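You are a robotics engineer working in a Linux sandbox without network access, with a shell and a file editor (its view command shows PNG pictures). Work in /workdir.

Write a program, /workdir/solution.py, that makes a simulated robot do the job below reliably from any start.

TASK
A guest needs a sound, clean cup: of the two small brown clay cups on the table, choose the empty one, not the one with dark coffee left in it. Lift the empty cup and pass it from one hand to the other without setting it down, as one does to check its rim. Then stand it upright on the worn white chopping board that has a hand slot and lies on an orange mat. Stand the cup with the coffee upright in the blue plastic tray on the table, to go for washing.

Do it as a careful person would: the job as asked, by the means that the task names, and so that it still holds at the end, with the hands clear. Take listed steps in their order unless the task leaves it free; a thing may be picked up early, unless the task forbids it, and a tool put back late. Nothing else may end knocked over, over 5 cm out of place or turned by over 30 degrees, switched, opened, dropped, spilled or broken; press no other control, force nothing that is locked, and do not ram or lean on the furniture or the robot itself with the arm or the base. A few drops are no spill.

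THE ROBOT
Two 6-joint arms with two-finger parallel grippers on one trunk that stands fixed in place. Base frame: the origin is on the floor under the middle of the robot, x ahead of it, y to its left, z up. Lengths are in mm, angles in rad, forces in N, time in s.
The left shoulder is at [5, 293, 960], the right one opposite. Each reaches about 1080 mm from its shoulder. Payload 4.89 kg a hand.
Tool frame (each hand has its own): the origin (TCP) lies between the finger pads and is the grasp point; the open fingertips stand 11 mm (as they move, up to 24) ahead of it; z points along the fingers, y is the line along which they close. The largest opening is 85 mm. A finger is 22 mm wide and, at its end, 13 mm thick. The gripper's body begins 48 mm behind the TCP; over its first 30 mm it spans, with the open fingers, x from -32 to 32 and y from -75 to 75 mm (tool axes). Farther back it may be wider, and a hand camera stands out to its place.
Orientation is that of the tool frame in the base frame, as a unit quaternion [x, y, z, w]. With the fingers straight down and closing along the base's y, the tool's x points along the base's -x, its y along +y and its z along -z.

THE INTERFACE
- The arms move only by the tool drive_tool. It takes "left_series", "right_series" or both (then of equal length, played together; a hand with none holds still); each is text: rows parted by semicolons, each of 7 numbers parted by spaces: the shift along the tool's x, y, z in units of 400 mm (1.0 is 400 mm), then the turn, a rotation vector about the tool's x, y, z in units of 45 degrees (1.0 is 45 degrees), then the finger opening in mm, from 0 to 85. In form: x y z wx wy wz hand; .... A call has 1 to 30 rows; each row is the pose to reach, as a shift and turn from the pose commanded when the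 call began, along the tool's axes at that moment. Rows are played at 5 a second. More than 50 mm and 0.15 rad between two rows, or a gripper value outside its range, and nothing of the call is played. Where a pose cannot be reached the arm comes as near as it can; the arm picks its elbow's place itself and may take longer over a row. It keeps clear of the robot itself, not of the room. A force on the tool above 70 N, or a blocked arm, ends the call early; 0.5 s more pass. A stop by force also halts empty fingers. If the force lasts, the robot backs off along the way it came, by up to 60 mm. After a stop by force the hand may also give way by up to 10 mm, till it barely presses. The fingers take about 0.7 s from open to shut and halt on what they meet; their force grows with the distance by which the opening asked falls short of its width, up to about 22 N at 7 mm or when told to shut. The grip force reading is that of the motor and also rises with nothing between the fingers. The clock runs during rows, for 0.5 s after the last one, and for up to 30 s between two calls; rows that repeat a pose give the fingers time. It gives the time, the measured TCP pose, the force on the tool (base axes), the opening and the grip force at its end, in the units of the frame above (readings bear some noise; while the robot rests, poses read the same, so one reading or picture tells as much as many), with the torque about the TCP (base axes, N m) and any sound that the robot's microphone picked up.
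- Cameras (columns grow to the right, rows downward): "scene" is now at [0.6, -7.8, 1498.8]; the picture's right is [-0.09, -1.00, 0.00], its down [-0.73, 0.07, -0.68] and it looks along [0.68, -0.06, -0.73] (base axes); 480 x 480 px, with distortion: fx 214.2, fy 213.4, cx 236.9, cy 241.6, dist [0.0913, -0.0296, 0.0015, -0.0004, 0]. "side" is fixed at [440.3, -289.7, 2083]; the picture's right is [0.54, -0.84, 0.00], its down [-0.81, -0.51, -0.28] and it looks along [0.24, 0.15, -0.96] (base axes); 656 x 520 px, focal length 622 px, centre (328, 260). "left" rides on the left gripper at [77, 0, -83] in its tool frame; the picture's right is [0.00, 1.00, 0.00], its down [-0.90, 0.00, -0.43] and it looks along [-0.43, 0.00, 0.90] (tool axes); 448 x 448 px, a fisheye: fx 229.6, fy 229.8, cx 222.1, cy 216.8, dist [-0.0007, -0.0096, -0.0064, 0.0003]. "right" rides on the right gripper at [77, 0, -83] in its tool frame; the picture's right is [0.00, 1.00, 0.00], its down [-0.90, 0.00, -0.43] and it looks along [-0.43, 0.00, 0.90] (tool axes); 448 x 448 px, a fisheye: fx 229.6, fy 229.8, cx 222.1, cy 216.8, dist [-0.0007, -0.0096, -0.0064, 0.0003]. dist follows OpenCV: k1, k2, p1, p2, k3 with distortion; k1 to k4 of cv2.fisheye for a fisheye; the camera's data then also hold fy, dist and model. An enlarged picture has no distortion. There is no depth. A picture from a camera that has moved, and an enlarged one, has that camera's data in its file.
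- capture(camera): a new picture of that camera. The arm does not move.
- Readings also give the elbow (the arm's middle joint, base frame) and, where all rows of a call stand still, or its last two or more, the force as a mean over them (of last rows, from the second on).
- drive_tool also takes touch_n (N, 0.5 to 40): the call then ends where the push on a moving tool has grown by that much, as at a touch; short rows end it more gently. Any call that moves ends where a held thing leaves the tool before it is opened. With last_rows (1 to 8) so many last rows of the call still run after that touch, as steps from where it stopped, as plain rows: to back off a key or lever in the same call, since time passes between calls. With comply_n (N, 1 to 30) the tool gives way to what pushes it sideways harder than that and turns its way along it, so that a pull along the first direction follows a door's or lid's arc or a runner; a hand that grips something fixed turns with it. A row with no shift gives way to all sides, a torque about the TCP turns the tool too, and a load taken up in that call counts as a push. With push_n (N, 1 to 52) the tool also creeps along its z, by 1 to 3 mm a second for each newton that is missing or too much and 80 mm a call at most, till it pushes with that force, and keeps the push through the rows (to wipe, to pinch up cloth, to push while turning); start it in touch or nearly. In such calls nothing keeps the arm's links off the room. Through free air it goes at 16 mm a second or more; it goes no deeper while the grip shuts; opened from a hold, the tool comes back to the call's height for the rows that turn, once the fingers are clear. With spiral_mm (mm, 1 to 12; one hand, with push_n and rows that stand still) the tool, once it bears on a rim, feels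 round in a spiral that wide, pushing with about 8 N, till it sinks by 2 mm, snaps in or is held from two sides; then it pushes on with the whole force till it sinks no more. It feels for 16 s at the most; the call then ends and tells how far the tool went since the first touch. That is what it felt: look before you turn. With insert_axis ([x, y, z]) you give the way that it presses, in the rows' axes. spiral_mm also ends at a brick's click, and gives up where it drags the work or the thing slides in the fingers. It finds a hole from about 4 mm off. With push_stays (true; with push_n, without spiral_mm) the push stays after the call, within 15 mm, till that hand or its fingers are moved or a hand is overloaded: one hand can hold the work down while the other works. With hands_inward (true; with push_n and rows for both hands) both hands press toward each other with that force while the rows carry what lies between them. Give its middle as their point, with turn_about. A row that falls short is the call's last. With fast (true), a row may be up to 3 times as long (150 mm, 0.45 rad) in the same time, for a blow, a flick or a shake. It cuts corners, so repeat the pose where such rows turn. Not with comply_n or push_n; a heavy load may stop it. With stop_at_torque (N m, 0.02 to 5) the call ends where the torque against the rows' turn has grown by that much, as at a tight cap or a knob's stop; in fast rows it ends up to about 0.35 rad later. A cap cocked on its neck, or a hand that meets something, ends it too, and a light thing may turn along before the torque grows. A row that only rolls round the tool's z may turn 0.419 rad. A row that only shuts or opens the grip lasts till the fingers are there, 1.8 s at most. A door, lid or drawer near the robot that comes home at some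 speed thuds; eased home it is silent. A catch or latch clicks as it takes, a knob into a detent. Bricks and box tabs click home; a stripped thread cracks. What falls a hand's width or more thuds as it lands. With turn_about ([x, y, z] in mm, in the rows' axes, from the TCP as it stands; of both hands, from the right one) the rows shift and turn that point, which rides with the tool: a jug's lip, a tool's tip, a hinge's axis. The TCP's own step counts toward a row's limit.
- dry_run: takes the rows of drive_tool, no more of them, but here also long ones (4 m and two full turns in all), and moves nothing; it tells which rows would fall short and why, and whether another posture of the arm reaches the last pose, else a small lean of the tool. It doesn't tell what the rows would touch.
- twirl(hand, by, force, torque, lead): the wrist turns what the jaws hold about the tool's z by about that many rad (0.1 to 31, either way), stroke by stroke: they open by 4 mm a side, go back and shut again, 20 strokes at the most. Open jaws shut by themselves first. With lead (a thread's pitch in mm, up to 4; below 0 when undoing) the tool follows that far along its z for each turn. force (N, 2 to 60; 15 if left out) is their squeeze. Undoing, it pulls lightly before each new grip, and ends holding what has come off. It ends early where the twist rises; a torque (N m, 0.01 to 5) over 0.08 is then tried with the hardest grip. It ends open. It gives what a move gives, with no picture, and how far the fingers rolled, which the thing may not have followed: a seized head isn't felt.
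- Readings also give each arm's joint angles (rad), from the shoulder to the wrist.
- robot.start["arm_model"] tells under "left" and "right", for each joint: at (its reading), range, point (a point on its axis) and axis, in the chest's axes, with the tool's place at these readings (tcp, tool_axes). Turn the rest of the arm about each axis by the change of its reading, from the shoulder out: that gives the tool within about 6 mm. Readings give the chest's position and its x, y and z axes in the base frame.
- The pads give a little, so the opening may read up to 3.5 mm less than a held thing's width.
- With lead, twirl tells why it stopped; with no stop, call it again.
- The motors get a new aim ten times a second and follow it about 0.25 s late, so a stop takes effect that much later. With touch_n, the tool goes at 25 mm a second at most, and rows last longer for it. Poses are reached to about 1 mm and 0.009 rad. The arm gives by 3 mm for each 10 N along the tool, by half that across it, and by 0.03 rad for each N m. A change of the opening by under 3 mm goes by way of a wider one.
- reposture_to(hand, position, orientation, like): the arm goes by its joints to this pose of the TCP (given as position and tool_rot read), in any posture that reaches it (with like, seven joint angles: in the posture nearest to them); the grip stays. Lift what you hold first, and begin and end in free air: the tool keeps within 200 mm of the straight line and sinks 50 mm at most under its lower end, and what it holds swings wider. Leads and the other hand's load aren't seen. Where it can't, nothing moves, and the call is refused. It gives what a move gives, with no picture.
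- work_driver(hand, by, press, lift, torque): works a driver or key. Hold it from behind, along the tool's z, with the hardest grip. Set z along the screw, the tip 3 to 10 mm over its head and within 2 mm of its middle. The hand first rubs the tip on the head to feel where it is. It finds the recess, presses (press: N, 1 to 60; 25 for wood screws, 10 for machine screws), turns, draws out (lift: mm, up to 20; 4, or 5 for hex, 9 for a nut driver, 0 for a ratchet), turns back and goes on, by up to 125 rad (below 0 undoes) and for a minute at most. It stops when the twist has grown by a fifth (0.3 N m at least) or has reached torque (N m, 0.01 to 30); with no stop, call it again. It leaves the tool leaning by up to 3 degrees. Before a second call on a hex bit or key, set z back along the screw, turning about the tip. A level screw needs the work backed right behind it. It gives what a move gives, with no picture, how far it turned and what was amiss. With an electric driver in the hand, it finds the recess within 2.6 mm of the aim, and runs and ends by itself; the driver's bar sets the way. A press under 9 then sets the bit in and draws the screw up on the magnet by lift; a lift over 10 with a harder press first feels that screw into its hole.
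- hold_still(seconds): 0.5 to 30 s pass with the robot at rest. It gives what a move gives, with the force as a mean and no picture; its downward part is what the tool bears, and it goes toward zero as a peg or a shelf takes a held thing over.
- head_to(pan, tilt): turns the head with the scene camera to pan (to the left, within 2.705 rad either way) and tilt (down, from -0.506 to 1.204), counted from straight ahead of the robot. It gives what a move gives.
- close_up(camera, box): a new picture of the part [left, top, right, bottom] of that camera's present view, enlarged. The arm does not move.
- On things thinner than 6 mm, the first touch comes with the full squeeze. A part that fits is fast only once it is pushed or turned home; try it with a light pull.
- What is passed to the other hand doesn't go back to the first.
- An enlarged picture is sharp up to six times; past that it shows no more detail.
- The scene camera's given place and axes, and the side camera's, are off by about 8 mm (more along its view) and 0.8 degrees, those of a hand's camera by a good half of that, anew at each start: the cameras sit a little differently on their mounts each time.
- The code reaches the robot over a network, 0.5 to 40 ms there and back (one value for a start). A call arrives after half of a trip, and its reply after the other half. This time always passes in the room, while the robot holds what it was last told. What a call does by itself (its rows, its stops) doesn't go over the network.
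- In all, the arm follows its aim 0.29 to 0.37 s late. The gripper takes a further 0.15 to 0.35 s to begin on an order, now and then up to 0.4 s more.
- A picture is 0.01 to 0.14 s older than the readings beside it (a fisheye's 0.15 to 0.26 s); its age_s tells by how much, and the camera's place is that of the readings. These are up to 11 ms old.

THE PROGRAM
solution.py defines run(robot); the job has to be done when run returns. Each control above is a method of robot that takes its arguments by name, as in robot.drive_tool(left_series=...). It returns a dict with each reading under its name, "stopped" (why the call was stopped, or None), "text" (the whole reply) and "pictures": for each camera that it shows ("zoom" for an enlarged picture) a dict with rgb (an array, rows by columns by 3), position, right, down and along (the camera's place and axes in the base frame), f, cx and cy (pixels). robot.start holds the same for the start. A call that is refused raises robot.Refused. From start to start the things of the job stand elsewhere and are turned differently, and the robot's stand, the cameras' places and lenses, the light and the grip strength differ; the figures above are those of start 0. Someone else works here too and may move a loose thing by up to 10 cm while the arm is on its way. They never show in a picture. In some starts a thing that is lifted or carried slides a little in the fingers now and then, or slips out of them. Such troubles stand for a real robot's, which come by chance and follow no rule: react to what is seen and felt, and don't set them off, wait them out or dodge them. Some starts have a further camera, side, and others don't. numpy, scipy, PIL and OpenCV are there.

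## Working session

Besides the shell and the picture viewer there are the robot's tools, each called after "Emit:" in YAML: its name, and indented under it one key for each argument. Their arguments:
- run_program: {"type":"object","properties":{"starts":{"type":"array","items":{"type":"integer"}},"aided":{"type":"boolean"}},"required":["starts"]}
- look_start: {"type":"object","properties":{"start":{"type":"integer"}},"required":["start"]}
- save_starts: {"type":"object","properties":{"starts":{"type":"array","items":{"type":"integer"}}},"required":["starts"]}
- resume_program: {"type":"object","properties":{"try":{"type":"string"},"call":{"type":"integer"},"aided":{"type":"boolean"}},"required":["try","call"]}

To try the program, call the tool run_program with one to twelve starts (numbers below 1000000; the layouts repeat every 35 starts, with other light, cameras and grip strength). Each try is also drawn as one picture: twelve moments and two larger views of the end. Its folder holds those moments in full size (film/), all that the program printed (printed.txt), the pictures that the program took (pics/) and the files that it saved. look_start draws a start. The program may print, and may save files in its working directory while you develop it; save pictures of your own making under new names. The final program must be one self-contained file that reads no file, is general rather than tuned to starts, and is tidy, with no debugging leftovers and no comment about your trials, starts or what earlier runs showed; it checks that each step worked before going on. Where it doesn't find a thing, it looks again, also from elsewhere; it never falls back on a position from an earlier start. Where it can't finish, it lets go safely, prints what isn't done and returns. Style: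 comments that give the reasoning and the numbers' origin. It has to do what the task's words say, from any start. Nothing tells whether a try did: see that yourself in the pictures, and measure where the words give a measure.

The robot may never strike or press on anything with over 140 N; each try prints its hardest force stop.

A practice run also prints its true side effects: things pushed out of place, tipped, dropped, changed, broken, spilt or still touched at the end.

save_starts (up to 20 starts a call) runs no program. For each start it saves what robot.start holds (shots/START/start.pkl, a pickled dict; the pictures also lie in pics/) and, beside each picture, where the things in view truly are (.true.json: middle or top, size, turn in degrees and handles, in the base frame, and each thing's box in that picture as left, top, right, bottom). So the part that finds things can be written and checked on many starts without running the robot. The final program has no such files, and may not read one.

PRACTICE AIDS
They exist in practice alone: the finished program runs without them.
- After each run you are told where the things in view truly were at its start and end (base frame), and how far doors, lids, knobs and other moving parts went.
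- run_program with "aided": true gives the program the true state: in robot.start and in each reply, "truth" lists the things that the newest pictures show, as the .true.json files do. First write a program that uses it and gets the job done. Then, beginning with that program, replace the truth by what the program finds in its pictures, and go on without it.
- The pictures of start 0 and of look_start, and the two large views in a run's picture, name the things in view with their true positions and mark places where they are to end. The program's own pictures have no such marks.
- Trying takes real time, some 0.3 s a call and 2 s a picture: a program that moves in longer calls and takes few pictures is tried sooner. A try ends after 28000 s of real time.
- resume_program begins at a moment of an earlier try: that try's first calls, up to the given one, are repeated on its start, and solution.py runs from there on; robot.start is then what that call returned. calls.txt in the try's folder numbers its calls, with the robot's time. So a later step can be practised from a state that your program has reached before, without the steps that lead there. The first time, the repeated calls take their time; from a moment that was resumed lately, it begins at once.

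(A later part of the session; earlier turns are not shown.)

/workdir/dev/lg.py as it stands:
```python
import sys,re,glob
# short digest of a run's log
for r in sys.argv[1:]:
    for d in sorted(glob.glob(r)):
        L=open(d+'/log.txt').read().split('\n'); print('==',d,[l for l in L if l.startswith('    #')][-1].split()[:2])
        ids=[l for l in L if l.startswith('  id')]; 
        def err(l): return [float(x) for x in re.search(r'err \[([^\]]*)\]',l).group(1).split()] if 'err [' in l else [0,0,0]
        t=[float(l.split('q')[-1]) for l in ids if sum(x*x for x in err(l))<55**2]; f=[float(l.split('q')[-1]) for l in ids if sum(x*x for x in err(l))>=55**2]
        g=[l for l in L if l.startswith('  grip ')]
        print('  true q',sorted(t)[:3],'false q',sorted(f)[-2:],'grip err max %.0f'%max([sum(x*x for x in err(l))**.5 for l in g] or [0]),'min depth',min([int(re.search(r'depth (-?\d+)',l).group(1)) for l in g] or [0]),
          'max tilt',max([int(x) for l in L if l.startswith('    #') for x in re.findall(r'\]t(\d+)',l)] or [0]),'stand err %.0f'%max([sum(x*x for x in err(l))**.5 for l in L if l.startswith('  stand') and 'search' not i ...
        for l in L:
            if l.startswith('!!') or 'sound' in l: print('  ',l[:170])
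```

Emit:
run_program:
  starts: [9,10,13,14,15,16,17,18]
  aided: true

```text
start 9: the program ran to its end; ended at 135 s after 84 calls; force stops 0; side effects: none; picture: runs/013_start9/film.png
truly, at the start (base frame, mm): clay salsa cup middle [680.0, 18.0, 926.0], turned -163.0 degrees; worn chopping board top [724.0, 373.0, 911.0], turned -93.0 degrees; clay salsa cup middle [730.0, -150.0, 926.0], turned -90.0 degrees; plastic tray middle [660.0, -401.0, 914.0], turned -91.0 degrees; worn chopping board middle [724.0, 373.0, 906.0], turned -93.0 degrees
truly, at the end (base frame, mm): clay salsa cup middle [720.0, 374.0, 937.0], turned -135.0 degrees; worn chopping board top [724.0, 373.0, 911.0], turned -93.0 degrees; clay salsa cup middle [660.0, -400.0, 930.0], turned -87.0 degrees; plastic tray middle [660.0, -401.0, 914.0], turned -91.0 degrees; non-slip mat middle [758.0, 488.0, 901.0], turned -85.0 degrees; worn chopping board middle [724.0, 373.0, 906.0], turned -93.0 degrees; fourth table drawer middle [734.0, -515.0, 782.0], slid to 0.0 (shut 0.0, open 330.0); second table drawer middle [734.0, 635.0, 782.0], slid to 0.0 (shut 0.0, open 330.0); plum tomato middle [822.0, 784.0, 929.0]; kitchen timer dial middle [910.0, -670.0, 948.0], turned to 0.0 degrees (shut 0.0, open 355.0)
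truly, parts that move: fourth table drawer slides from 0 (shut) to 330 (open) mm: 0 at the start, 0 to 0 on the way, 0 at the end; second table drawer slides from 0 (shut) to 330 (open) mm: 0 at the start, 0 to 0 on the way, 0 at the end; kitchen timer dial turns from 0 (shut) to 355 (open) degrees: 0 at the start, 0 to 0 on the way, 0 at the end; third table drawer slides from 0 (shut) to 330 (open) mm: 0 at the start, 0 to 0 on the way, 0 at the end; tortilla press lever turns from -1 (shut) to 112 (open) degrees: 112 at the start, 112 to 112 on the way, 112 at the end
Done.

start 10: the program ran to its end; ended at 138 s after 91 calls; force stops 0; side effects: none; picture: runs/013_start10/film.png
truly, at the start (base frame, mm): clay salsa cup middle [632.0, 23.0, 926.0], turned -121.0 degrees; worn chopping board top [724.0, 373.0, 911.0], turned -93.0 degrees; clay salsa cup middle [798.0, -72.0, 926.0], turned -81.0 degrees; plastic tray middle [700.0, -410.0, 914.0], turned -90.0 degrees; worn chopping board middle [724.0, 373.0, 906.0], turned -93.0 degrees; tortilla press lever middle [970.0, -151.0, 1170.0], turned to 112.0 degrees (shut -1.0, open 112.0); non-slip mat middle [758.0, 488.0, 901.0], turned -85.0 degrees
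truly, at the end (base frame, mm): clay salsa cup middle [725.0, 368.0, 937.0], turned -97.0 degrees; worn chopping board top [724.0, 373.0, 911.0], turned -93.0 degrees; clay salsa cup middle [697.0, -406.0, 930.0], turned -78.0 degrees; plastic tray middle [700.0, -410.0, 914.0], turned -90.0 degrees; non-slip mat middle [758.0, 488.0, 901.0], turned -85.0 degrees; worn chopping board middle [724.0, 373.0, 906.0], turned -93.0 degrees; fourth table drawer middle [734.0, -515.0, 782.0], slid to 0.0 (shut 0.0, open 330.0); second table drawer middle [734.0, 635.0, 782.0], slid to 0.0 (shut 0.0, open 330.0); plum tomato middle [822.0, 784.0, 929.0]; kitchen timer dial middle [910.0, -670.0, 948.0], turned to 0.0 degrees (shut 0.0, open 355.0)
truly, parts that move: tortilla press lever turns from -1 (shut) to 112 (open) degrees: 112 at the start, 112 to 112 on the way, 112 at the end; fourth table drawer slides from 0 (shut) to 330 (open) mm: 0 at the start, 0 to 0 on the way, 0 at the end; second table drawer slides from 0 (shut) to 330 (open) mm: 0 at the start, 0 to 0 on the way, 0 at the end; kitchen timer dial turns from 0 (shut) to 355 (open) degrees: 0 at the start, 0 to 0 on the way, 0 at the end; third table drawer slides from 0 (shut) to 330 (open) mm: 0 at the start, 0 to 0 on the way, 0 at the end; kitchen scale tare button slides from 0 (shut) to 2 (open) mm: -0 at the start, -0 to -0 on the way, -0 at the end
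Done.

start 13: the program ran to its end; ended at 137 s after 85 calls; force stops 0; side effects: none; picture: runs/013_start13/film.png
truly, at the start (base frame, mm): clay salsa cup middle [596.0, 29.0, 926.0], turned -134.0 degrees; worn chopping board top [674.0, 373.0, 911.0], turned -93.0 degrees; clay salsa cup middle [696.0, -169.0, 926.0], turned 23.0 degrees; plastic tray middle [645.0, -502.0, 914.0], turned 92.0 degrees; worn chopping board middle [674.0, 373.0, 906.0], turned -93.0 degrees
truly, at the end (base frame, mm): clay salsa cup middle [667.0, 377.0, 937.0], turned -107.0 degrees; worn chopping board top [674.0, 373.0, 911.0], turned -93.0 degrees; clay salsa cup middle [640.0, -487.0, 930.0], turned 27.0 degrees; plastic tray middle [645.0, -502.0, 914.0], turned 92.0 degrees; non-slip mat middle [708.0, 488.0, 901.0], turned -85.0 degrees; worn chopping board middle [674.0, 373.0, 906.0], turned -93.0 degrees; fourth table drawer middle [684.0, -515.0, 782.0], slid to 0.0 (shut 0.0, open 330.0); kitchen timer dial middle [860.0, -670.0, 948.0], turned to 0.0 degrees (shut 0.0, open 355.0); plum tomato middle [772.0, 784.0, 929.0]; second table drawer middle [684.0, 635.0, 782.0], slid to 0.0 (shut 0.0, open 330.0); kitchen timer middle [860.0, -670.0, 917.0], turned -90.0 degrees; plum tomato middle [758.0, 853.0, 930.0]
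truly, parts that move: fourth table drawer slides from 0 (shut) to 330 (open) mm: 0 at the start, 0 to 0 on the way, 0 at the end; kitchen timer dial turns from 0 (shut) to 355 (open) degrees: 0 at the start, 0 to 0 on the way, 0 at the end; second table drawer slides from 0 (shut) to 330 (open) mm: 0 at the start, 0 to 0 on the way, 0 at the end; third table drawer slides from 0 (shut) to 330 (open) mm: 0 at the start, 0 to 0 on the way, 0 at the end; tortilla press lever turns from -1 (shut) to 112 (open) degrees: 112 at the start, 112 to 112 on the way, 112 at the end
Done.

start 14: the program ran to its end; ended at 134 s after 86 calls; force stops 0; side effects: none; picture: runs/013_start14/film.png
truly, at the start (base frame, mm): clay salsa cup middle [760.0, -17.0, 926.0], turned -97.0 degrees; worn chopping board top [774.0, 373.0, 911.0], turned -93.0 degrees; clay salsa cup middle [807.0, -167.0, 926.0], turned -42.0 degrees; plastic tray middle [750.0, -410.0, 914.0], turned -90.0 degrees; worn chopping board middle [774.0, 373.0, 906.0], turned -93.0 degrees
truly, at the end (base frame, mm): clay salsa cup middle [772.0, 367.0, 937.0], turned -69.0 degrees; worn chopping board top [774.0, 373.0, 911.0], turned -93.0 degrees; clay salsa cup middle [743.0, -413.0, 930.0], turned -41.0 degrees; plastic tray middle [750.0, -410.0, 914.0], turned -90.0 degrees; non-slip mat middle [808.0, 488.0, 901.0], turned -85.0 degrees; worn chopping board middle [774.0, 373.0, 906.0], turned -93.0 degrees; fourth table drawer middle [784.0, -515.0, 782.0], slid to 0.0 (shut 0.0, open 330.0)
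truly, parts that move: fourth table drawer slides from 0 (shut) to 330 (open) mm: 0 at the start, 0 to 0 on the way, 0 at the end; third table drawer slides from 0 (shut) to 330 (open) mm: 0 at the start, 0 to 0 on the way, 0 at the end; tortilla press lever turns from -1 (shut) to 112 (open) degrees: 112 at the start, 112 to 112 on the way, 112 at the end; second table drawer slides from 0 (shut) to 330 (open) mm: 0 at the start, 0 to 0 on the way, 0 at the end; kitchen timer dial turns from 0 (shut) to 355 (open) degrees: 0 at the start, 0 to 0 on the way, 0 at the end
Done.

start 15: the program ran to its end; ended at 138 s after 91 calls; force stops 0; side effects: none; picture: runs/013_start15/film.png
truly, at the start (base frame, mm): clay salsa cup middle [614.0, -65.0, 926.0], turned 79.0 degrees; worn chopping board top [724.0, 323.0, 911.0], turned -93.0 degrees; clay salsa cup middle [699.0, -201.0, 926.0], turned -86.0 degrees; plastic tray middle [699.0, -430.0, 914.0], turned -92.0 degrees; worn chopping board middle [724.0, 323.0, 906.0], turned -93.0 degrees; third table drawer middle [734.0, 10.0, 782.0], slid to 0.0 (shut 0.0, open 330.0); non-slip mat middle [758.0, 438.0, 901.0], turned -85.0 degrees
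truly, at the end (base frame, mm): clay salsa cup middle [725.0, 325.0, 937.0], turned 123.0 degrees; worn chopping board top [724.0, 323.0, 911.0], turned -93.0 degrees; clay salsa cup middle [694.0, -430.0, 930.0], turned -85.0 degrees; plastic tray middle [699.0, -430.0, 914.0], turned -92.0 degrees; non-slip mat middle [758.0, 438.0, 901.0], turned -85.0 degrees; worn chopping board middle [724.0, 323.0, 906.0], turned -93.0 degrees; plum tomato middle [822.0, 734.0, 929.0]; fourth table drawer middle [734.0, -565.0, 782.0], slid to 0.0 (shut 0.0, open 330.0); second table drawer middle [734.0, 585.0, 782.0], slid to 0.0 (shut 0.0, open 330.0); plum tomato middle [808.0, 803.0, 930.0]
truly, parts that move: third table drawer slides from 0 (shut) to 330 (open) mm: 0 at the start, 0 to 0 on the way, 0 at the end; fourth table drawer slides from 0 (shut) to 330 (open) mm: 0 at the start, 0 to 0 on the way, 0 at the end; second table drawer slides from 0 (shut) to 330 (open) mm: 0 at the start, 0 to 0 on the way, 0 at the end; tortilla press lever turns from -1 (shut) to 112 (open) degrees: 112 at the start, 112 to 112 on the way, 112 at the end; kitchen timer dial turns from 0 (shut) to 355 (open) degrees: 0 at the start, 0 to 0 on the way, 0 at the end
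Done.

start 16: the program ran to its end; ended at 139 s after 89 calls; force stops 0; side effects: none; picture: runs/013_start16/film.png
truly, at the start (base frame, mm): clay salsa cup middle [637.0, -163.0, 926.0], turned 6.0 degrees; worn chopping board top [724.0, 323.0, 911.0], turned -93.0 degrees; clay salsa cup middle [767.0, -188.0, 926.0], turned 102.0 degrees; plastic tray middle [700.0, -460.0, 914.0], turned -90.0 degrees; worn chopping board middle [724.0, 323.0, 906.0], turned -93.0 degrees
truly, at the end (base frame, mm): clay salsa cup middle [727.0, 320.0, 937.0], turned 37.0 degrees; worn chopping board top [724.0, 323.0, 911.0], turned -93.0 degrees; clay salsa cup middle [697.0, -460.0, 930.0], turned 103.0 degrees; plastic tray middle [700.0, -460.0, 914.0], turned -90.0 degrees; non-slip mat middle [758.0, 438.0, 901.0], turned -85.0 degrees; worn chopping board middle [724.0, 323.0, 906.0], turned -93.0 degrees; plum tomato middle [822.0, 734.0, 929.0]; fourth table drawer middle [734.0, -565.0, 782.0], slid to 0.0 (shut 0.0, open 330.0); second table drawer middle [734.0, 585.0, 782.0], slid to 0.0 (shut 0.0, open 330.0); plum tomato middle [808.0, 803.0, 930.0]
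truly, parts that move: fourth table drawer slides from 0 (shut) to 330 (open) mm: 0 at the start, 0 to 0 on the way, 0 at the end; second table drawer slides from 0 (shut) to 330 (open) mm: 0 at the start, 0 to 0 on the way, 0 at the end; third table drawer slides from 0 (shut) to 330 (open) mm: 0 at the start, 0 to 0 on the way, 0 at the end; tortilla press lever turns from -1 (shut) to 112 (open) degrees: 112 at the start, 112 to 112 on the way, 112 at the end; kitchen timer dial turns from 0 (shut) to 355 (open) degrees: 0 at the start, 0 to 0 on the way, 0 at the end
Done.

start 17: the program ran to its end; ended at 134 s after 86 calls; force stops 0; side effects: none; picture: runs/013_start17/film.png
truly, at the start (base frame, mm): clay salsa cup middle [542.0, -6.0, 926.0], turned -78.0 degrees; worn chopping board top [674.0, 373.0, 911.0], turned -93.0 degrees; clay salsa cup middle [732.0, -68.0, 926.0], turned 144.0 degrees; plastic tray middle [618.0, -432.0, 914.0], turned 98.0 degrees; worn chopping board middle [674.0, 373.0, 906.0], turned -93.0 degrees; non-slip mat middle [708.0, 488.0, 901.0], turned -85.0 degrees; third table drawer middle [684.0, 60.0, 782.0], slid to 0.0 (shut 0.0, open 330.0); tortilla press lever middle [920.0, -151.0, 1170.0], turned to 112.0 degrees (shut -1.0, open 112.0)
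truly, at the end (base frame, mm): clay salsa cup middle [668.0, 383.0, 937.0], turned -51.0 degrees; worn chopping board top [674.0, 373.0, 911.0], turned -93.0 degrees; clay salsa cup middle [630.0, -435.0, 930.0], turned 144.0 degrees; plastic tray middle [618.0, -432.0, 914.0], turned 98.0 degrees; non-slip mat middle [708.0, 488.0, 901.0], turned -85.0 degrees; worn chopping board middle [674.0, 373.0, 906.0], turned -93.0 degrees; fourth table drawer middle [684.0, -515.0, 782.0], slid to 0.0 (shut 0.0, open 330.0); kitchen timer dial middle [860.0, -670.0, 948.0], turned to 0.0 degrees (shut 0.0, open 355.0); plum tomato middle [772.0, 784.0, 929.0]; second table drawer middle [684.0, 635.0, 782.0], slid to 0.0 (shut 0.0, open 330.0); kitchen timer middle [860.0, -670.0, 917.0], turned -90.0 degrees; plum tomato middle [758.0, 853.0, 930.0]
truly, parts that move: third table drawer slides from 0 (shut) to 330 (open) mm: 0 at the start, 0 to 0 on the way, 0 at the end; tortilla press lever turns from -1 (shut) to 112 (open) degrees: 112 at the start, 112 to 112 on the way, 112 at the end; fourth table drawer slides from 0 (shut) to 330 (open) mm: 0 at the start, 0 to 0 on the way, 0 at the end; kitchen timer dial turns from 0 (shut) to 355 (open) degrees: 0 at the start, 0 to 0 on the way, 0 at the end; second table drawer slides from 0 (shut) to 330 (open) mm: 0 at the start, 0 to 0 on the way, 0 at the end
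Done.

start 18: the program ran to its end; ended at 136 s after 85 calls; force stops 0; side effects: none; picture: runs/013_start18/film.png
truly, at the start (base frame, mm): clay salsa cup middle [654.0, 27.0, 926.0], turned -145.0 degrees; worn chopping board top [724.0, 373.0, 911.0], turned -93.0 degrees; clay salsa cup middle [708.0, -203.0, 926.0], turned -4.0 degrees; plastic tray middle [668.0, -456.0, 914.0], turned -2.0 degrees
truly, at the end (base frame, mm): clay salsa cup middle [723.0, 371.0, 937.0], turned -117.0 degrees; worn chopping board top [724.0, 373.0, 911.0], turned -93.0 degrees; clay salsa cup middle [662.0, -452.0, 930.0], turned 0.0 degrees; plastic tray middle [668.0, -456.0, 914.0], turned -2.0 degrees; non-slip mat middle [758.0, 488.0, 901.0], turned -85.0 degrees; worn chopping board middle [724.0, 373.0, 906.0], turned -93.0 degrees; fourth table drawer middle [734.0, -515.0, 782.0], slid to 0.0 (shut 0.0, open 330.0); second table drawer middle [734.0, 635.0, 782.0], slid to 0.0 (shut 0.0, open 330.0); plum tomato middle [822.0, 784.0, 929.0]; kitchen timer dial middle [910.0, -670.0, 948.0], turned to 0.0 degrees (shut 0.0, open 355.0)
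truly, parts that move: fourth table drawer slides from 0 (shut) to 330 (open) mm: 0 at the start, 0 to 0 on the way, 0 at the end; second table drawer slides from 0 (shut) to 330 (open) mm: 0 at the start, 0 to 0 on the way, 0 at the end; kitchen timer dial turns from 0 (shut) to 355 (open) degrees: 0 at the start, 0 to 0 on the way, 0 at the end; third table drawer slides from 0 (shut) to 330 (open) mm: 0 at the start, 0 to 0 on the way, 0 at the end; tortilla press lever turns from -1 (shut) to 112 (open) degrees: 112 at the start, 112 to 112 on the way, 112 at the end
Done.
```

```bash
cd /workdir; python dev/lg.py 'runs/013_*'
```

```text
== runs/013_start10 ['#86', 't134.7']
  true q [0.57, 0.57, 0.66] false q [0.41, 0.48] grip err max 7 min depth 23 max tilt 2 stand err 7
== runs/013_start13 ['#80', 't133.8']
  true q [0.64, 0.65, 0.66] false q [0.36] grip err max 5 min depth 17 max tilt 4 stand err 15
== runs/013_start14 ['#81', 't131.5']
  true q [0.58, 0.58, 0.64] false q [0.21, 0.6] grip err max 5 min depth 22 max tilt 3 stand err 12
== runs/013_start15 ['#86', 't135.3']
  true q [0.26, 0.28, 0.33] false q [0.23, 0.35] grip err max 3 min depth 24 max tilt 2 stand err 15
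== runs/013_start16 ['#84', 't136.2']
  true q [0.37, 0.4, 0.5] false q [0.44, 0.53] grip err max 3 min depth 24 max tilt 2 stand err 9
== runs/013_start17 ['#81', 't131.6']
  true q [0.67, 0.68, 0.69] false q [0.42, 0.49] grip err max 3 min depth 15 max tilt 4 stand err 12
== runs/013_start18 ['#80', 't133.3']
  true q [0.68, 0.69, 0.69] false q [] grip err max 5 min depth 19 max tilt 4 stand err 7
== runs/013_start9 ['#79', 't132.8']
  true q [0.66, 0.66, 0.67] false q [] grip err max 4 min depth 25 max tilt 3 stand err 8
```

View /workdir/runs/013_start16/film.png

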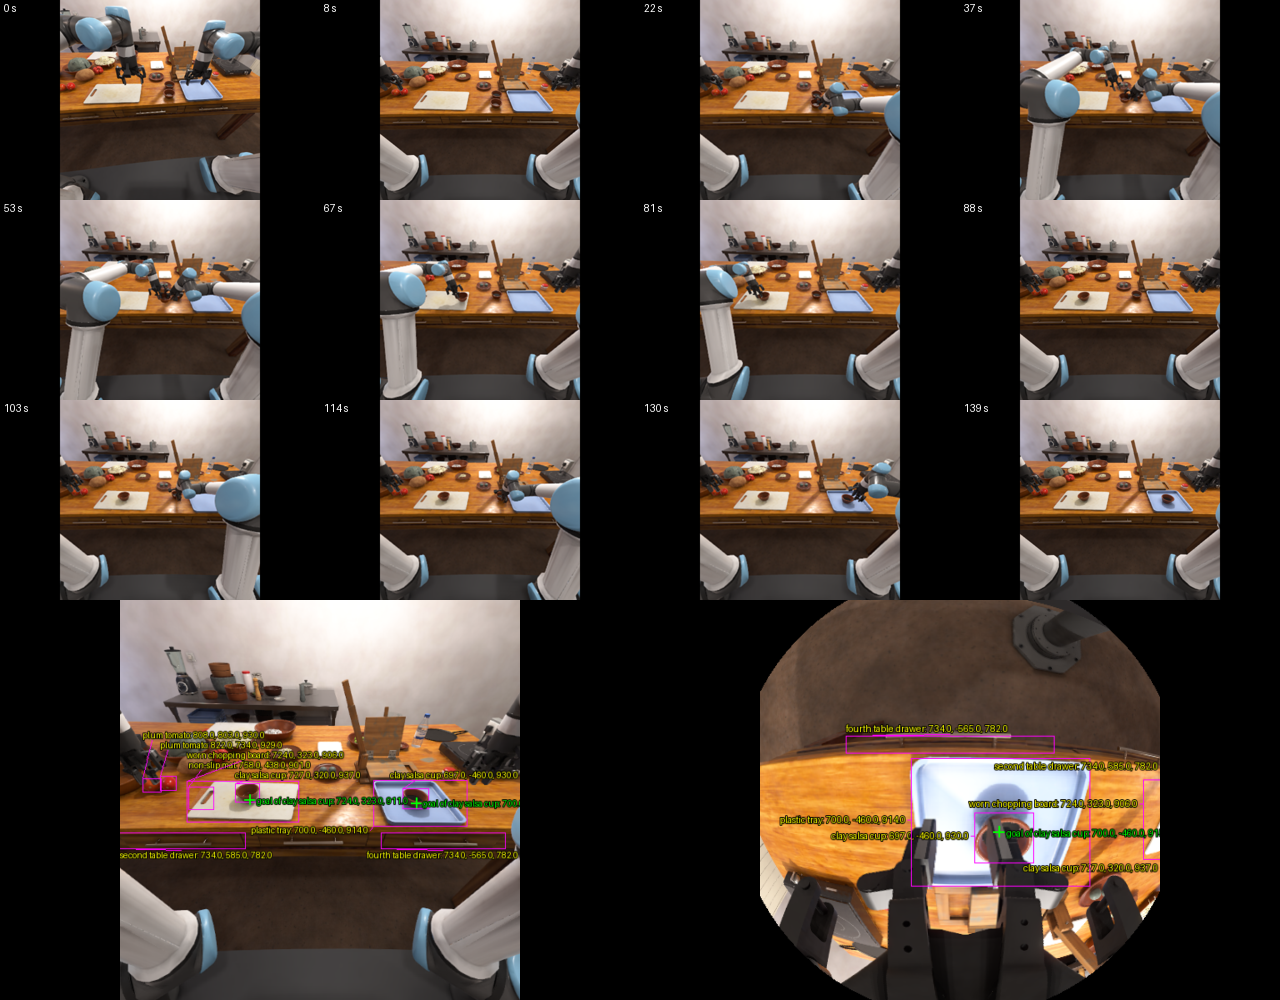

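```bash
cd /workdir; grep -E '^  id|^>' runs/013_start14/log.txt | cut -c1-120 | head -30; echo; grep -E '^  id|^>|bearing' runs/013_start15/log.txt | cut -c1-120 | head -24
```

```text
> work
> survey
  id empty cup [761.5 -13.4 949. ] err [1.5 3.6 0. ] tilt 0.0/0 q0.69
  id coffee cup [ 811.5 -163.6  949. ] err [4.5 3.4 0. ] tilt 0.0/0 q0.65
> pick right empty cup -18.0 65.0
  id empty cup [754.5 -17.4 949. ] err [-5.5 -0.4  0. ] tilt 0.0/0 q0.78
  id empty cup [754.2 -17.5 949. ] err [-5.8 -0.5  0. ] tilt 0.0/0 q0.64
> take right
> hand_over right left
> take left
> deliver left empty cup
> lower left
  id empty cup [770.  367.1 960. ] err [-2.   0.1  0. ] tilt 0.0/0 q0.88
> survey
  id empty cup [768.7 366.3 960. ] err [-3.3 -0.7  0. ] tilt 0.0/0 q0.82
  id coffee cup [ 810.4 -159.3  949. ] err [3.4 7.7 0. ] tilt 0.0/0 q0.58
  id empty cup [926.8   2.9 949. ] err [119.8 169.9   0. ] tilt 0.0/0 q0.21
  id empty cup [807.9 762.6 949. ] err [ 35.9 395.6 -11. ] tilt 0.0/0 q0.18
> pick right coffee cup 0.0 15.0
  id coffee cup [ 802.8 -164.8  949. ] err [-4.2  2.2  0. ] tilt 0.0/0 q0.68
  id coffee cup [ 803.5 -164.9  949. ] err [-3.5  2.1  0. ] tilt 0.0/0 q0.58
  id empty cup [954.2 -38.2 949. ] err [147.2 128.8   0. ] tilt 0.0/0 q0.60
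> take right
> deliver right coffee cup
> lower right
  id coffee cup [ 740.7 -410.   953. ] err [-2.3  3.   0. ] tilt 0.0/0 q0.86
> survey
  id coffee cup [ 748.5 -410.1  953. ] err [5.5 2.9 0. ] tilt 0.0/0 q0.93
  id empty cup [769.  366.2 960. ] err [-3.  -0.8  0. ] tilt 0.0/0 q0.82

> work
> survey
  id empty cup [634.8 -67.2 949. ] err [20.8 -2.2  0. ] tilt 0.0/0 q0.77
  id coffee cup [ 722.1 -207.7  949. ] err [23.1 -6.7  0. ] tilt 0.0/0 q0.49
  id coffee cup [968.2 -98.4 949. ] err [269.2 102.6   0. ] tilt 0.0/0 q0.35
  id empty cup [792.5 721.4 949. ] err [178.5 786.4   0. ] tilt 0.0/0 q0.23
  id empty cup [913.8 -42.8 949. ] err [214.8 158.2   0. ] tilt 0.0/0 q0.19
> pick right empty cup -18.0 65.0
  bearing -118
  id empty cup [610.9 -65.  949. ] err [-3.1 -0.   0. ] tilt 0.0/0 q0.78
  id coffee cup [ 695.2 -202.1  949. ] err [-3.8 -1.1  0. ] tilt 0.0/0 q0.43
  id empty cup [663.9 -87.2 949. ] err [-4.1 -0.2  0. ] tilt 0.0/0 q0.54
  id empty cup [ 689.8 -198.1  949. ] err [-9.2  2.9  0. ] tilt 0.0/0 q0.33
  bearing -133
  id empty cup [665.  -86.9 949. ] err [-3.   0.1  0. ] tilt 0.0/0 q0.71
  id empty cup [ 682.1 -198.   949. ] err [-16.9   3.    0. ] tilt 0.0/0 q0.28
  id empty cup [664.5 -86.6 949. ] err [-3.5  0.4  0. ] tilt 0.0/0 q0.66
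  id coffee cup [ 684.3 -202.3  949. ] err [-14.7  -1.3   0. ] tilt 0.0/0 q0.26
> take right
> hand_over right left
> take left
> deliver left empty cup
> lower left
  id empty cup [724.7 326.7 960. ] err [-0.3  1.7  0. ] tilt 0.0/0 q0.89
```

Emit:
run_program:
  starts: [19,20,21,22,23,24,25,26]
  aided: true

```text
start 19: the program ran to its end; ended at 142 s after 91 calls; force stops 0; side effects: none; picture: runs/014_start19/film.png
truly, at the start (base frame, mm): clay salsa cup middle [714.0, 91.0, 926.0], turned -159.0 degrees; worn chopping board top [724.0, 423.0, 911.0], turned -93.0 degrees; clay salsa cup middle [756.0, -84.0, 926.0], turned -138.0 degrees; plastic tray middle [700.0, -360.0, 914.0], turned -90.0 degrees; worn chopping board middle [724.0, 423.0, 906.0], turned -93.0 degrees
truly, at the end (base frame, mm): clay salsa cup middle [715.0, 425.0, 937.0], turned -115.0 degrees; worn chopping board top [724.0, 423.0, 911.0], turned -93.0 degrees; clay salsa cup middle [698.0, -354.0, 930.0], turned -136.0 degrees; plastic tray middle [700.0, -360.0, 914.0], turned -90.0 degrees; worn chopping board middle [724.0, 423.0, 906.0], turned -93.0 degrees; non-slip mat middle [758.0, 538.0, 901.0], turned -85.0 degrees; fourth table drawer middle [734.0, -465.0, 782.0], slid to 0.0 (shut 0.0, open 330.0); kitchen timer dial middle [910.0, -620.0, 948.0], turned to 0.0 degrees (shut 0.0, open 355.0); second table drawer middle [734.0, 685.0, 782.0], slid to 0.0 (shut 0.0, open 330.0); kitchen timer middle [910.0, -620.0, 917.0], turned -90.0 degrees
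truly, parts that move: fourth table drawer slides from 0 (shut) to 330 (open) mm: 0 at the start, 0 to 0 on the way, 0 at the end; kitchen timer dial turns from 0 (shut) to 355 (open) degrees: 0 at the start, 0 to 0 on the way, 0 at the end; second table drawer slides from 0 (shut) to 330 (open) mm: 0 at the start, 0 to 0 on the way, 0 at the end; third table drawer slides from 0 (shut) to 330 (open) mm: 0 at the start, 0 to 0 on the way, 0 at the end; tortilla press lever turns from -1 (shut) to 112 (open) degrees: 112 at the start, 112 to 112 on the way, 112 at the end
Done.

start 20: the program ran to its end; ended at 146 s after 89 calls; force stops 0; side effects: none; picture: runs/014_start20/film.png
truly, at the start (base frame, mm): clay salsa cup middle [685.0, -36.0, 926.0], turned -125.0 degrees; worn chopping board top [774.0, 373.0, 911.0], turned -93.0 degrees; clay salsa cup middle [863.0, -83.0, 926.0], turned 175.0 degrees; plastic tray middle [716.0, -490.0, 914.0], turned 93.0 degrees
truly, at the end (base frame, mm): clay salsa cup middle [769.0, 375.0, 937.0], turned -94.0 degrees; worn chopping board top [774.0, 373.0, 911.0], turned -93.0 degrees; clay salsa cup middle [720.0, -476.0, 930.0], turned 175.0 degrees; plastic tray middle [716.0, -490.0, 914.0], turned 93.0 degrees; non-slip mat middle [808.0, 488.0, 901.0], turned -85.0 degrees; worn chopping board middle [774.0, 373.0, 906.0], turned -93.0 degrees; fourth table drawer middle [784.0, -515.0, 782.0], slid to 0.0 (shut 0.0, open 330.0)
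truly, parts that move: fourth table drawer slides from 0 (shut) to 330 (open) mm: 0 at the start, 0 to 0 on the way, 0 at the end; third table drawer slides from 0 (shut) to 330 (open) mm: 0 at the start, 0 to 0 on the way, 0 at the end; tortilla press lever turns from -1 (shut) to 112 (open) degrees: 112 at the start, 112 to 112 on the way, 112 at the end; second table drawer slides from 0 (shut) to 330 (open) mm: 0 at the start, 0 to 0 on the way, 0 at the end; kitchen scale tare button slides from 0 (shut) to 2 (open) mm: -0 at the start, -0 to -0 on the way, -0 at the end; kitchen timer dial turns from 0 (shut) to 355 (open) degrees: 0 at the start, 0 to 0 on the way, 0 at the end
Done.

start 21: the program ran to its end; ended at 140 s after 89 calls; force stops 0; side effects: none; picture: runs/014_start21/film.png
truly, at the start (base frame, mm): clay salsa cup middle [699.0, 13.0, 926.0], turned 164.0 degrees; worn chopping board top [724.0, 323.0, 911.0], turned -93.0 degrees; clay salsa cup middle [758.0, -215.0, 926.0], turned -73.0 degrees; plastic tray middle [700.0, -460.0, 914.0], turned -90.0 degrees; tortilla press lever middle [970.0, -201.0, 1170.0], turned to 112.0 degrees (shut -1.0, open 112.0); tortilla press middle [970.0, -421.0, 967.0], turned -90.0 degrees
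truly, at the end (base frame, mm): clay salsa cup middle [721.0, 321.0, 937.0], turned -170.0 degrees; worn chopping board top [724.0, 323.0, 911.0], turned -93.0 degrees; clay salsa cup middle [694.0, -456.0, 930.0], turned -72.0 degrees; plastic tray middle [700.0, -460.0, 914.0], turned -90.0 degrees; non-slip mat middle [758.0, 438.0, 901.0], turned -85.0 degrees; worn chopping board middle [724.0, 323.0, 906.0], turned -93.0 degrees; plum tomato middle [822.0, 734.0, 929.0]; fourth table drawer middle [734.0, -565.0, 782.0], slid to 0.0 (shut 0.0, open 330.0); second table drawer middle [734.0, 585.0, 782.0], slid to 0.0 (shut 0.0, open 330.0); plum tomato middle [808.0, 803.0, 930.0]
truly, parts that move: tortilla press lever turns from -1 (shut) to 112 (open) degrees: 112 at the start, 112 to 112 on the way, 112 at the end; fourth table drawer slides from 0 (shut) to 330 (open) mm: 0 at the start, 0 to 0 on the way, 0 at the end; second table drawer slides from 0 (shut) to 330 (open) mm: 0 at the start, 0 to 0 on the way, 0 at the end; third table drawer slides from 0 (shut) to 330 (open) mm: 0 at the start, 0 to 0 on the way, 0 at the end; kitchen timer dial turns from 0 (shut) to 355 (open) degrees: 0 at the start, 0 to 0 on the way, 0 at the end
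Done.

start 22: the program ran to its end; ended at 171 s after 103 calls; force stops 0; side effects: none; picture: runs/014_start22/film.png
truly, at the start (base frame, mm): clay salsa cup middle [620.0, 71.0, 926.0], turned -120.0 degrees; worn chopping board top [674.0, 423.0, 911.0], turned -93.0 degrees; clay salsa cup middle [709.0, -93.0, 926.0], turned -118.0 degrees; plastic tray middle [650.0, -360.0, 914.0], turned -90.0 degrees; worn chopping board middle [674.0, 423.0, 906.0], turned -93.0 degrees; tortilla press lever middle [920.0, -101.0, 1170.0], turned to 112.0 degrees (shut -1.0, open 112.0)
truly, at the end (base frame, mm): clay salsa cup middle [672.0, 424.0, 937.0], turned -77.0 degrees; worn chopping board top [674.0, 423.0, 911.0], turned -93.0 degrees; clay salsa cup middle [647.0, -348.0, 930.0], turned -116.0 degrees; plastic tray middle [650.0, -360.0, 914.0], turned -90.0 degrees; non-slip mat middle [708.0, 538.0, 901.0], turned -85.0 degrees; worn chopping board middle [674.0, 423.0, 906.0], turned -93.0 degrees; kitchen timer dial middle [860.0, -620.0, 948.0], turned to 0.0 degrees (shut 0.0, open 355.0); fourth table drawer middle [684.0, -465.0, 782.0], slid to 0.0 (shut 0.0, open 330.0); kitchen timer middle [860.0, -620.0, 917.0], turned -90.0 degrees; second table drawer middle [684.0, 685.0, 782.0], slid to 0.0 (shut 0.0, open 330.0); plum tomato middle [772.0, 834.0, 929.0]
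truly, parts that move: tortilla press lever turns from -1 (shut) to 112 (open) degrees: 112 at the start, 112 to 112 on the way, 112 at the end; kitchen timer dial turns from 0 (shut) to 355 (open) degrees: 0 at the start, 0 to 0 on the way, 0 at the end; fourth table drawer slides from 0 (shut) to 330 (open) mm: 0 at the start, 0 to 0 on the way, 0 at the end; second table drawer slides from 0 (shut) to 330 (open) mm: 0 at the start, 0 to 0 on the way, 0 at the end; third table drawer slides from 0 (shut) to 330 (open) mm: 0 at the start, 0 to 0 on the way, 0 at the end
Setback: a move was stopped (stopped in row 9 (right hand): the held thing left the tool; the commanded pose is now the measured one)
Done.

start 23: the program ran to its end; ended at 167 s after 108 calls; force stops 0; side effects: none; picture: runs/014_start23/film.png
truly, at the start (base frame, mm): clay salsa cup middle [669.0, 31.0, 926.0], turned -55.0 degrees; worn chopping board top [724.0, 373.0, 911.0], turned -93.0 degrees; clay salsa cup middle [754.0, -169.0, 926.0], turned -159.0 degrees; plastic tray middle [700.0, -410.0, 914.0], turned -90.0 degrees; worn chopping board middle [724.0, 373.0, 906.0], turned -93.0 degrees
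truly, at the end (base frame, mm): clay salsa cup middle [721.0, 372.0, 937.0], turned -26.0 degrees; worn chopping board top [724.0, 373.0, 911.0], turned -93.0 degrees; clay salsa cup middle [710.0, -378.0, 930.0], turned -149.0 degrees; plastic tray middle [700.0, -410.0, 914.0], turned -90.0 degrees; non-slip mat middle [758.0, 488.0, 901.0], turned -85.0 degrees; worn chopping board middle [724.0, 373.0, 906.0], turned -93.0 degrees; fourth table drawer middle [734.0, -515.0, 782.0], slid to 0.0 (shut 0.0, open 330.0); second table drawer middle [734.0, 635.0, 782.0], slid to 0.0 (shut 0.0, open 330.0); plum tomato middle [822.0, 784.0, 929.0]; kitchen timer dial middle [910.0, -670.0, 948.0], turned to 0.0 degrees (shut 0.0, open 355.0)
truly, parts that move: fourth table drawer slides from 0 (shut) to 330 (open) mm: 0 at the start, 0 to 0 on the way, 0 at the end; second table drawer slides from 0 (shut) to 330 (open) mm: 0 at the start, 0 to 0 on the way, 0 at the end; kitchen timer dial turns from 0 (shut) to 355 (open) degrees: 0 at the start, 0 to 0 on the way, 0 at the end; third table drawer slides from 0 (shut) to 330 (open) mm: 0 at the start, 0 to 0 on the way, 0 at the end; tortilla press lever turns from -1 (shut) to 112 (open) degrees: 112 at the start, 112 to 112 on the way, 112 at the end
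Setback: a move was stopped (stopped in row 9 (right hand): the held thing left the tool; the commanded pose is now the measured one)
Done.

start 24: the program ran to its end; ended at 137 s after 85 calls; force stops 0; side effects: none; picture: runs/014_start24/film.png
truly, at the start (base frame, mm): clay salsa cup middle [625.0, 62.0, 926.0], turned -44.0 degrees; worn chopping board top [724.0, 423.0, 911.0], turned -93.0 degrees; clay salsa cup middle [744.0, -115.0, 926.0], turned 141.0 degrees; plastic tray middle [700.0, -360.0, 914.0], turned -90.0 degrees; worn chopping board middle [724.0, 423.0, 906.0], turned -93.0 degrees
truly, at the end (base frame, mm): clay salsa cup middle [727.0, 421.0, 937.0], turned -22.0 degrees; worn chopping board top [724.0, 423.0, 911.0], turned -93.0 degrees; clay salsa cup middle [704.0, -344.0, 930.0], turned 143.0 degrees; plastic tray middle [700.0, -360.0, 914.0], turned -90.0 degrees; worn chopping board middle [724.0, 423.0, 906.0], turned -93.0 degrees; non-slip mat middle [758.0, 538.0, 901.0], turned -85.0 degrees; fourth table drawer middle [734.0, -465.0, 782.0], slid to 0.0 (shut 0.0, open 330.0); kitchen timer dial middle [910.0, -620.0, 948.0], turned to 0.0 degrees (shut 0.0, open 355.0); second table drawer middle [734.0, 685.0, 782.0], slid to 0.0 (shut 0.0, open 330.0); kitchen timer middle [910.0, -620.0, 917.0], turned -90.0 degrees
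truly, parts that move: fourth table drawer slides from 0 (shut) to 330 (open) mm: 0 at the start, 0 to 0 on the way, 0 at the end; kitchen timer dial turns from 0 (shut) to 355 (open) degrees: 0 at the start, 0 to 0 on the way, 0 at the end; second table drawer slides from 0 (shut) to 330 (open) mm: 0 at the start, 0 to 0 on the way, 0 at the end; third table drawer slides from 0 (shut) to 330 (open) mm: 0 at the start, 0 to 0 on the way, 0 at the end; tortilla press lever turns from -1 (shut) to 112 (open) degrees: 112 at the start, 112 to 112 on the way, 112 at the end
Done.

start 25: the program ran to its end; ended at 148 s after 103 calls; force stops 0; side effects: none; picture: runs/014_start25/film.png
truly, at the start (base frame, mm): clay salsa cup middle [675.0, 7.0, 926.0], turned -102.0 degrees; worn chopping board top [724.0, 323.0, 911.0], turned -93.0 degrees; clay salsa cup middle [708.0, -181.0, 926.0], turned -101.0 degrees; plastic tray middle [700.0, -460.0, 914.0], turned -90.0 degrees; worn chopping board middle [724.0, 323.0, 906.0], turned -93.0 degrees
truly, at the end (base frame, mm): clay salsa cup middle [724.0, 327.0, 937.0], turned -70.0 degrees; worn chopping board top [724.0, 323.0, 911.0], turned -93.0 degrees; clay salsa cup middle [696.0, -460.0, 930.0], turned -101.0 degrees; plastic tray middle [700.0, -460.0, 914.0], turned -90.0 degrees; non-slip mat middle [758.0, 438.0, 901.0], turned -85.0 degrees; worn chopping board middle [724.0, 323.0, 906.0], turned -93.0 degrees; plum tomato middle [822.0, 734.0, 929.0]; fourth table drawer middle [734.0, -565.0, 782.0], slid to 0.0 (shut 0.0, open 330.0); second table drawer middle [734.0, 585.0, 782.0], slid to 0.0 (shut 0.0, open 330.0); plum tomato middle [808.0, 803.0, 930.0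]
truly, parts that move: fourth table drawer slides from 0 (shut) to 330 (open) mm: 0 at the start, 0 to 0 on the way, 0 at the end; second table drawer slides from 0 (shut) to 330 (open) mm: 0 at the start, 0 to 0 on the way, 0 at the end; third table drawer slides from 0 (shut) to 330 (open) mm: 0 at the start, 0 to 0 on the way, 0 at the end; tortilla press lever turns from -1 (shut) to 112 (open) degrees: 112 at the start, 112 to 112 on the way, 112 at the end; kitchen timer dial turns from 0 (shut) to 355 (open) degrees: 0 at the start, 0 to 0 on the way, 0 at the end
Done.

start 26: the program ran to its end; ended at 145 s after 95 calls; force stops 0; side effects: none; picture: runs/014_start26/film.png
truly, at the start (base frame, mm): clay salsa cup middle [608.0, 7.0, 926.0], turned -119.0 degrees; worn chopping board top [724.0, 373.0, 911.0], turned -93.0 degrees; clay salsa cup middle [758.0, -151.0, 926.0], turned -11.0 degrees; plastic tray middle [691.0, -455.0, 914.0], turned -86.0 degrees; tortilla press lever middle [970.0, -151.0, 1170.0], turned to 112.0 degrees (shut -1.0, open 112.0); fourth table drawer middle [734.0, -515.0, 782.0], slid to 0.0 (shut 0.0, open 330.0)
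truly, at the end (base frame, mm): clay salsa cup middle [726.0, 377.0, 937.0], turned -98.0 degrees; worn chopping board top [724.0, 373.0, 911.0], turned -93.0 degrees; clay salsa cup middle [686.0, -455.0, 930.0], turned -6.0 degrees; plastic tray middle [691.0, -455.0, 914.0], turned -86.0 degrees; non-slip mat middle [758.0, 488.0, 901.0], turned -85.0 degrees; worn chopping board middle [724.0, 373.0, 906.0], turned -93.0 degrees; fourth table drawer middle [734.0, -515.0, 782.0], slid to 0.0 (shut 0.0, open 330.0); second table drawer middle [734.0, 635.0, 782.0], slid to 0.0 (shut 0.0, open 330.0); plum tomato middle [822.0, 784.0, 929.0]; kitchen timer dial middle [910.0, -670.0, 948.0], turned to 0.0 degrees (shut 0.0, open 355.0)
truly, parts that move: tortilla press lever turns from -1 (shut) to 112 (open) degrees: 112 at the start, 112 to 112 on the way, 112 at the end; fourth table drawer slides from 0 (shut) to 330 (open) mm: 0 at the start, 0 to 0 on the way, 0 at the end; second table drawer slides from 0 (shut) to 330 (open) mm: 0 at the start, 0 to 0 on the way, 0 at the end; kitchen timer dial turns from 0 (shut) to 355 (open) degrees: 0 at the start, 0 to 0 on the way, 0 at the end; third table drawer slides from 0 (shut) to 330 (open) mm: 0 at the start, 0 to 0 on the way, 0 at the end
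Done.
```

```bash
cd /workdir; python dev/lg.py 'runs/014_*'; for s in 22 23; do echo "=== $s"; grep -n -B8 -A22 -m1 'held thing left' runs/014_start$s/log.txt | cut -c1-190; done
```

```text
== runs/014_start19 ['#86', 't138.9']
  true q [0.45, 0.56, 0.56] false q [0.33, 0.61] grip err max 3 min depth 24 max tilt 3 stand err 11
== runs/014_start20 ['#84', 't143.4']
  true q [0.63, 0.65, 0.66] false q [0.38, 0.45] grip err max 6 min depth 19 max tilt 4 stand err 15
== runs/014_start21 ['#84', 't137.3']
  true q [0.54, 0.57, 0.58] false q [0.42, 0.53] grip err max 4 min depth 24 max tilt 3 stand err 9
== runs/014_start22 ['#98', 't168.2']
  true q [0.42, 0.46, 0.61] false q [0.54] grip err max 7 min depth 23 max tilt 36 stand err 18
   !! pick a move was stopped (stopped in row 9 (right hand): the held thing left the tool; the commanded pose is now the measured one)
== runs/014_start23 ['#103', 't164.3']
  true q [0.49, 0.53, 0.64] false q [0.35, 0.46] grip err max 10 min depth 23 max tilt 3 stand err 15
   !! deliver a move was stopped (stopped in row 9 (right hand): the held thing left the tool; the commanded pose is now the measured one)
== runs/014_start24 ['#82', 't135.1']
  true q [0.66, 0.66, 0.67] false q [0.47] grip err max 5 min depth 23 max tilt 3 stand err 22
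== runs/014_start25 ['#98', 't145.1']
  true q [0.61, 0.64, 0.68] false q [0.38, 0.39] grip err max 3 min depth 23 max tilt 3 stand err 10
== runs/014_start26 ['#90', 't142.8']
  true q [0.29, 0.32, 0.35] false q [0.54] grip err max 4 min depth 22 max tilt 3 stand err 9
=== 22
18-    #12 t16.0 r[ 546   21 1049] w32.2 g0 F[ 0.1 -0.3 -0.7] [620, 71, 926]t0 [709, -93, 926]t0   
19-  id empty cup [617.2  70.7 949. ] err [-2.8 -0.3  0. ] tilt 0.0/0 q0.82
20-    #14 t18.1 r[568  27 996] w32.2 g0 F[-0.4  1.1 -0.5] [620, 71, 926]t0 [709, -93, 926]t0   
21-  id empty cup [615.   70.8 949. ] err [-5.  -0.2  0. ] tilt 0.0/0 q0.70
22-> take right
23-    #16 t22.5 r[591  32 944] w32.2 g0 F[ 0.9  0.3 -0.7] [620, 71, 926]t0 [709, -93, 926]t0 touch  
24-    #17 t24.0 r[590  32 945] w32.2 g0 F[-0.3  0.6  0. ] [620, 71, 926]t0 [709, -93, 926]t0   
25-    #18 t26.3 r[590  32 945] w7.5 g36 F[0.5 1.3 1.7] [618, 71, 927]t2 [709, -93, 926]t0   
26:    #19 t29.0 r[ 588   32 1011] w0.0 g29 F[ 0.9 -0.5  1.4] [606, 63, 937]t36 [709, -93, 926]t0  stopped in row 9 (right hand): the held thing left the tool; the commanded pose is now the 
27-!! pick a move was stopped (stopped in row 9 (right hand): the held thing left the tool; the commanded pose is now the measured one)
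28-> free_hands
29-    #20 t30.6  [606, 63, 937]t36 [709, -93, 926]t0   
30-    #21 t33.1 r[ 589   32 1011] w32.0 g0 F[-0.2 -0.2 -0.2] [597, 46, 926]t0 [709, -93, 926]t0   
31-    #22 t35.6 r[ 556   22 1079] w32.0 g0 F[0.1 0.  0.3] [597, 46, 926]t0 [709, -93, 926]t0   
32-> survey
33-    #23 t40.9 l[ 540  540 1150] w85.2 g0 F[0.1 0.5 0. ] r[ 541 -540 1150] w32.0 g0 F[-0.1 -0.1 -0.4] [597, 46, 926]t0 [709, -93, 926]t0   
34-    #24 t42.0  [597, 46, 926]t0 [709, -93, 926]t0   
35-  stand chopping board [670.3 423.7 911. ] err [-3.7  0.7] q0.99 search
36-  stand tray [ 644.1 -349.   929. ] err [-5.9 11. ] q0.67 search
37-  id empty cup [596.2  51.6 949. ] err [-0.8  5.6  0. ] tilt 0.0/0 q0.66
38-  id coffee cup [704.2 -82.7 949. ] err [-4.8 10.3  0. ] tilt 0.0/0 q0.72
39-  stand tray [ 644.1 -349.   929. ] err [-5.9 11. ] q0.69 0.76
40-  stand chopping board [670.3 423.7 911. ] err [-3.7  0.7] q0.94 0.94
41-  surveyed [('empty cup', 'err [-0.8  5.6  0. ] tilt 0.0/0'), ('coffee cup', 'err [-4.8 10.3  0. ] tilt 0.0/0')]
42-> pick right empty cup -18.0 65.0
43-  bearing -118
44-    #31 t50.0 r[ 517   -1 1048] w32.0 g0 F[ 0.   0.1 -0.3] [597, 46, 926]t0 [709, -93, 926]t0   
45-  id empty cup [594.2  45.3 949. ] err [-2.8 -0.7  0. ] tilt 0.0/0 q0.79
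46-  id coffee cup [698.8 -89.4 949. ] err [-10.2   3.6   0. ] tilt 0.0/0 q0.42
47-    #33 t52.2 r[545   0 995] w32.0 g0 F[ 0.6 -0.3  0.3] [597, 46, 926]t0 [709, -93, 926]t0   
48-  id empty cup [593.2  45.4 949. ] err [-3.8 -0.6  0. ] tilt 0.0/0 q0.68
=== 23
87-    #68 t101.6 r[ 706 -168  950] w32.1 g0 F[-0.5 -0.5 -1.1] [721, 372, 937]t0 [754, -169, 926]t0 touch  
88-    #69 t103.1 r[ 706 -168  951] w32.1 g0 F[-1.   0.9 -0.5] [721, 372, 937]t0 [754, -169, 926]t0   
89-    #70 t106.5 r[ 706 -168  951] w7.1 g20 F[ 0.5 -0.5 -0.1] [721, 372, 937]t0 [755, -168, 926]t1   
90-    #71 t108.0 r[ 705 -169  967] w7.1 g20 F[-0.7  0.1 -3.2] [721, 372, 937]t0 [757, -168, 933]t0   
91-  grip right 1 err [-4.3 -0.2  9.3] tilt 0.3/0 depth 24 ['0.67', '0.69']
92-> deliver right coffee cup
93-  grip right 1 err [-4.3 -0.2  9.3] tilt 0.3/0 depth 24 ['0.69', '0.61']
94-  stand tray [ 700.9 -397.9  929. ] err [ 0.9 12.1] q0.23 0.23
95:    #74 t111.9 r[ 686 -257  995] w0.0 g15 F[0.8 1.  1.3] [721, 372, 937]t0 [747, -184, 926]t0  stopped in row 9 (right hand): the held thing left the tool; the commanded pose is now the 
96-!! deliver a move was stopped (stopped in row 9 (right hand): the held thing left the tool; the commanded pose is now the measured one)
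97-> free_hands
98-    #75 t113.4  [721, 372, 937]t0 [747, -184, 926]t0   
99-    #76 t116.6 r[ 686 -255  993] w32.0 g0 F[0.7 0.1 0.5] [721, 372, 937]t0 [747, -184, 926]t0   
100-    #77 t119.1 r[ 660 -254 1065] w32.0 g0 F[ 0.3  0.  -0.4] [721, 372, 937]t0 [747, -184, 926]t0   
101-> survey
102-    #78 t124.0 l[ 539  540 1150] w32.3 g0 F[0.8 0.8 0.6] r[ 540 -541 1149] w32.0 g0 F[-0.3  0.2 -0.6] [721, 372, 937]t0 [747, -184, 926]t0   
103-    #79 t125.0  [721, 372, 937]t0 [747, -184, 926]t0   
104-  stand chopping board [732.1 385.6 911. ] err [ 8.1 12.6] q0.72 search
105-  stand tray [ 716.3 -440.8  929. ] err [ 16.3 -30.8] q0.61 search
106-  id empty cup [734.2 375.7 960. ] err [13.2  3.7  0. ] tilt 0.0/0 q0.80
107-  id coffee cup [ 763.8 -196.9  949. ] err [ 16.8 -12.9   0. ] tilt 0.0/0 q0.70
108-  stand tray [ 699.2 -425.   929. ] err [ -0.8 -15. ] q0.64 0.45
109-  stand chopping board [722.2 372.4 911. ] err [-1.8 -0.6] q0.76 0.73
110-  surveyed [('empty cup', 'err [ 3.3 -9.2  0. ] tilt 0.0/0'), ('coffee cup', 'err [ 1.9 -5.7  0. ] tilt 0.0/0')]
111-> pick right coffee cup 0.0 15.0
112-  bearing -180
113-    #86 t132.8 r[ 662 -190 1054] w32.0 g0 F[-0.2 -0.1 -0.3] [721, 372, 937]t0 [747, -184, 926]t0   
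114-  id coffee cup [ 744.1 -182.8  949. ] err [-2.9  1.2  0. ] tilt 0.0/0 q0.68
115-    #88 t134.9 r[ 680 -184  998] w32.0 g0 F[-0.4 -0.2 -0.3] [721, 372, 937]t0 [747, -184, 926]t0   
116-  id coffee cup [ 746.6 -182.4  949. ] err [-0.4  1.6  0. ] tilt 0.0/0 q0.65
117-> take right
```

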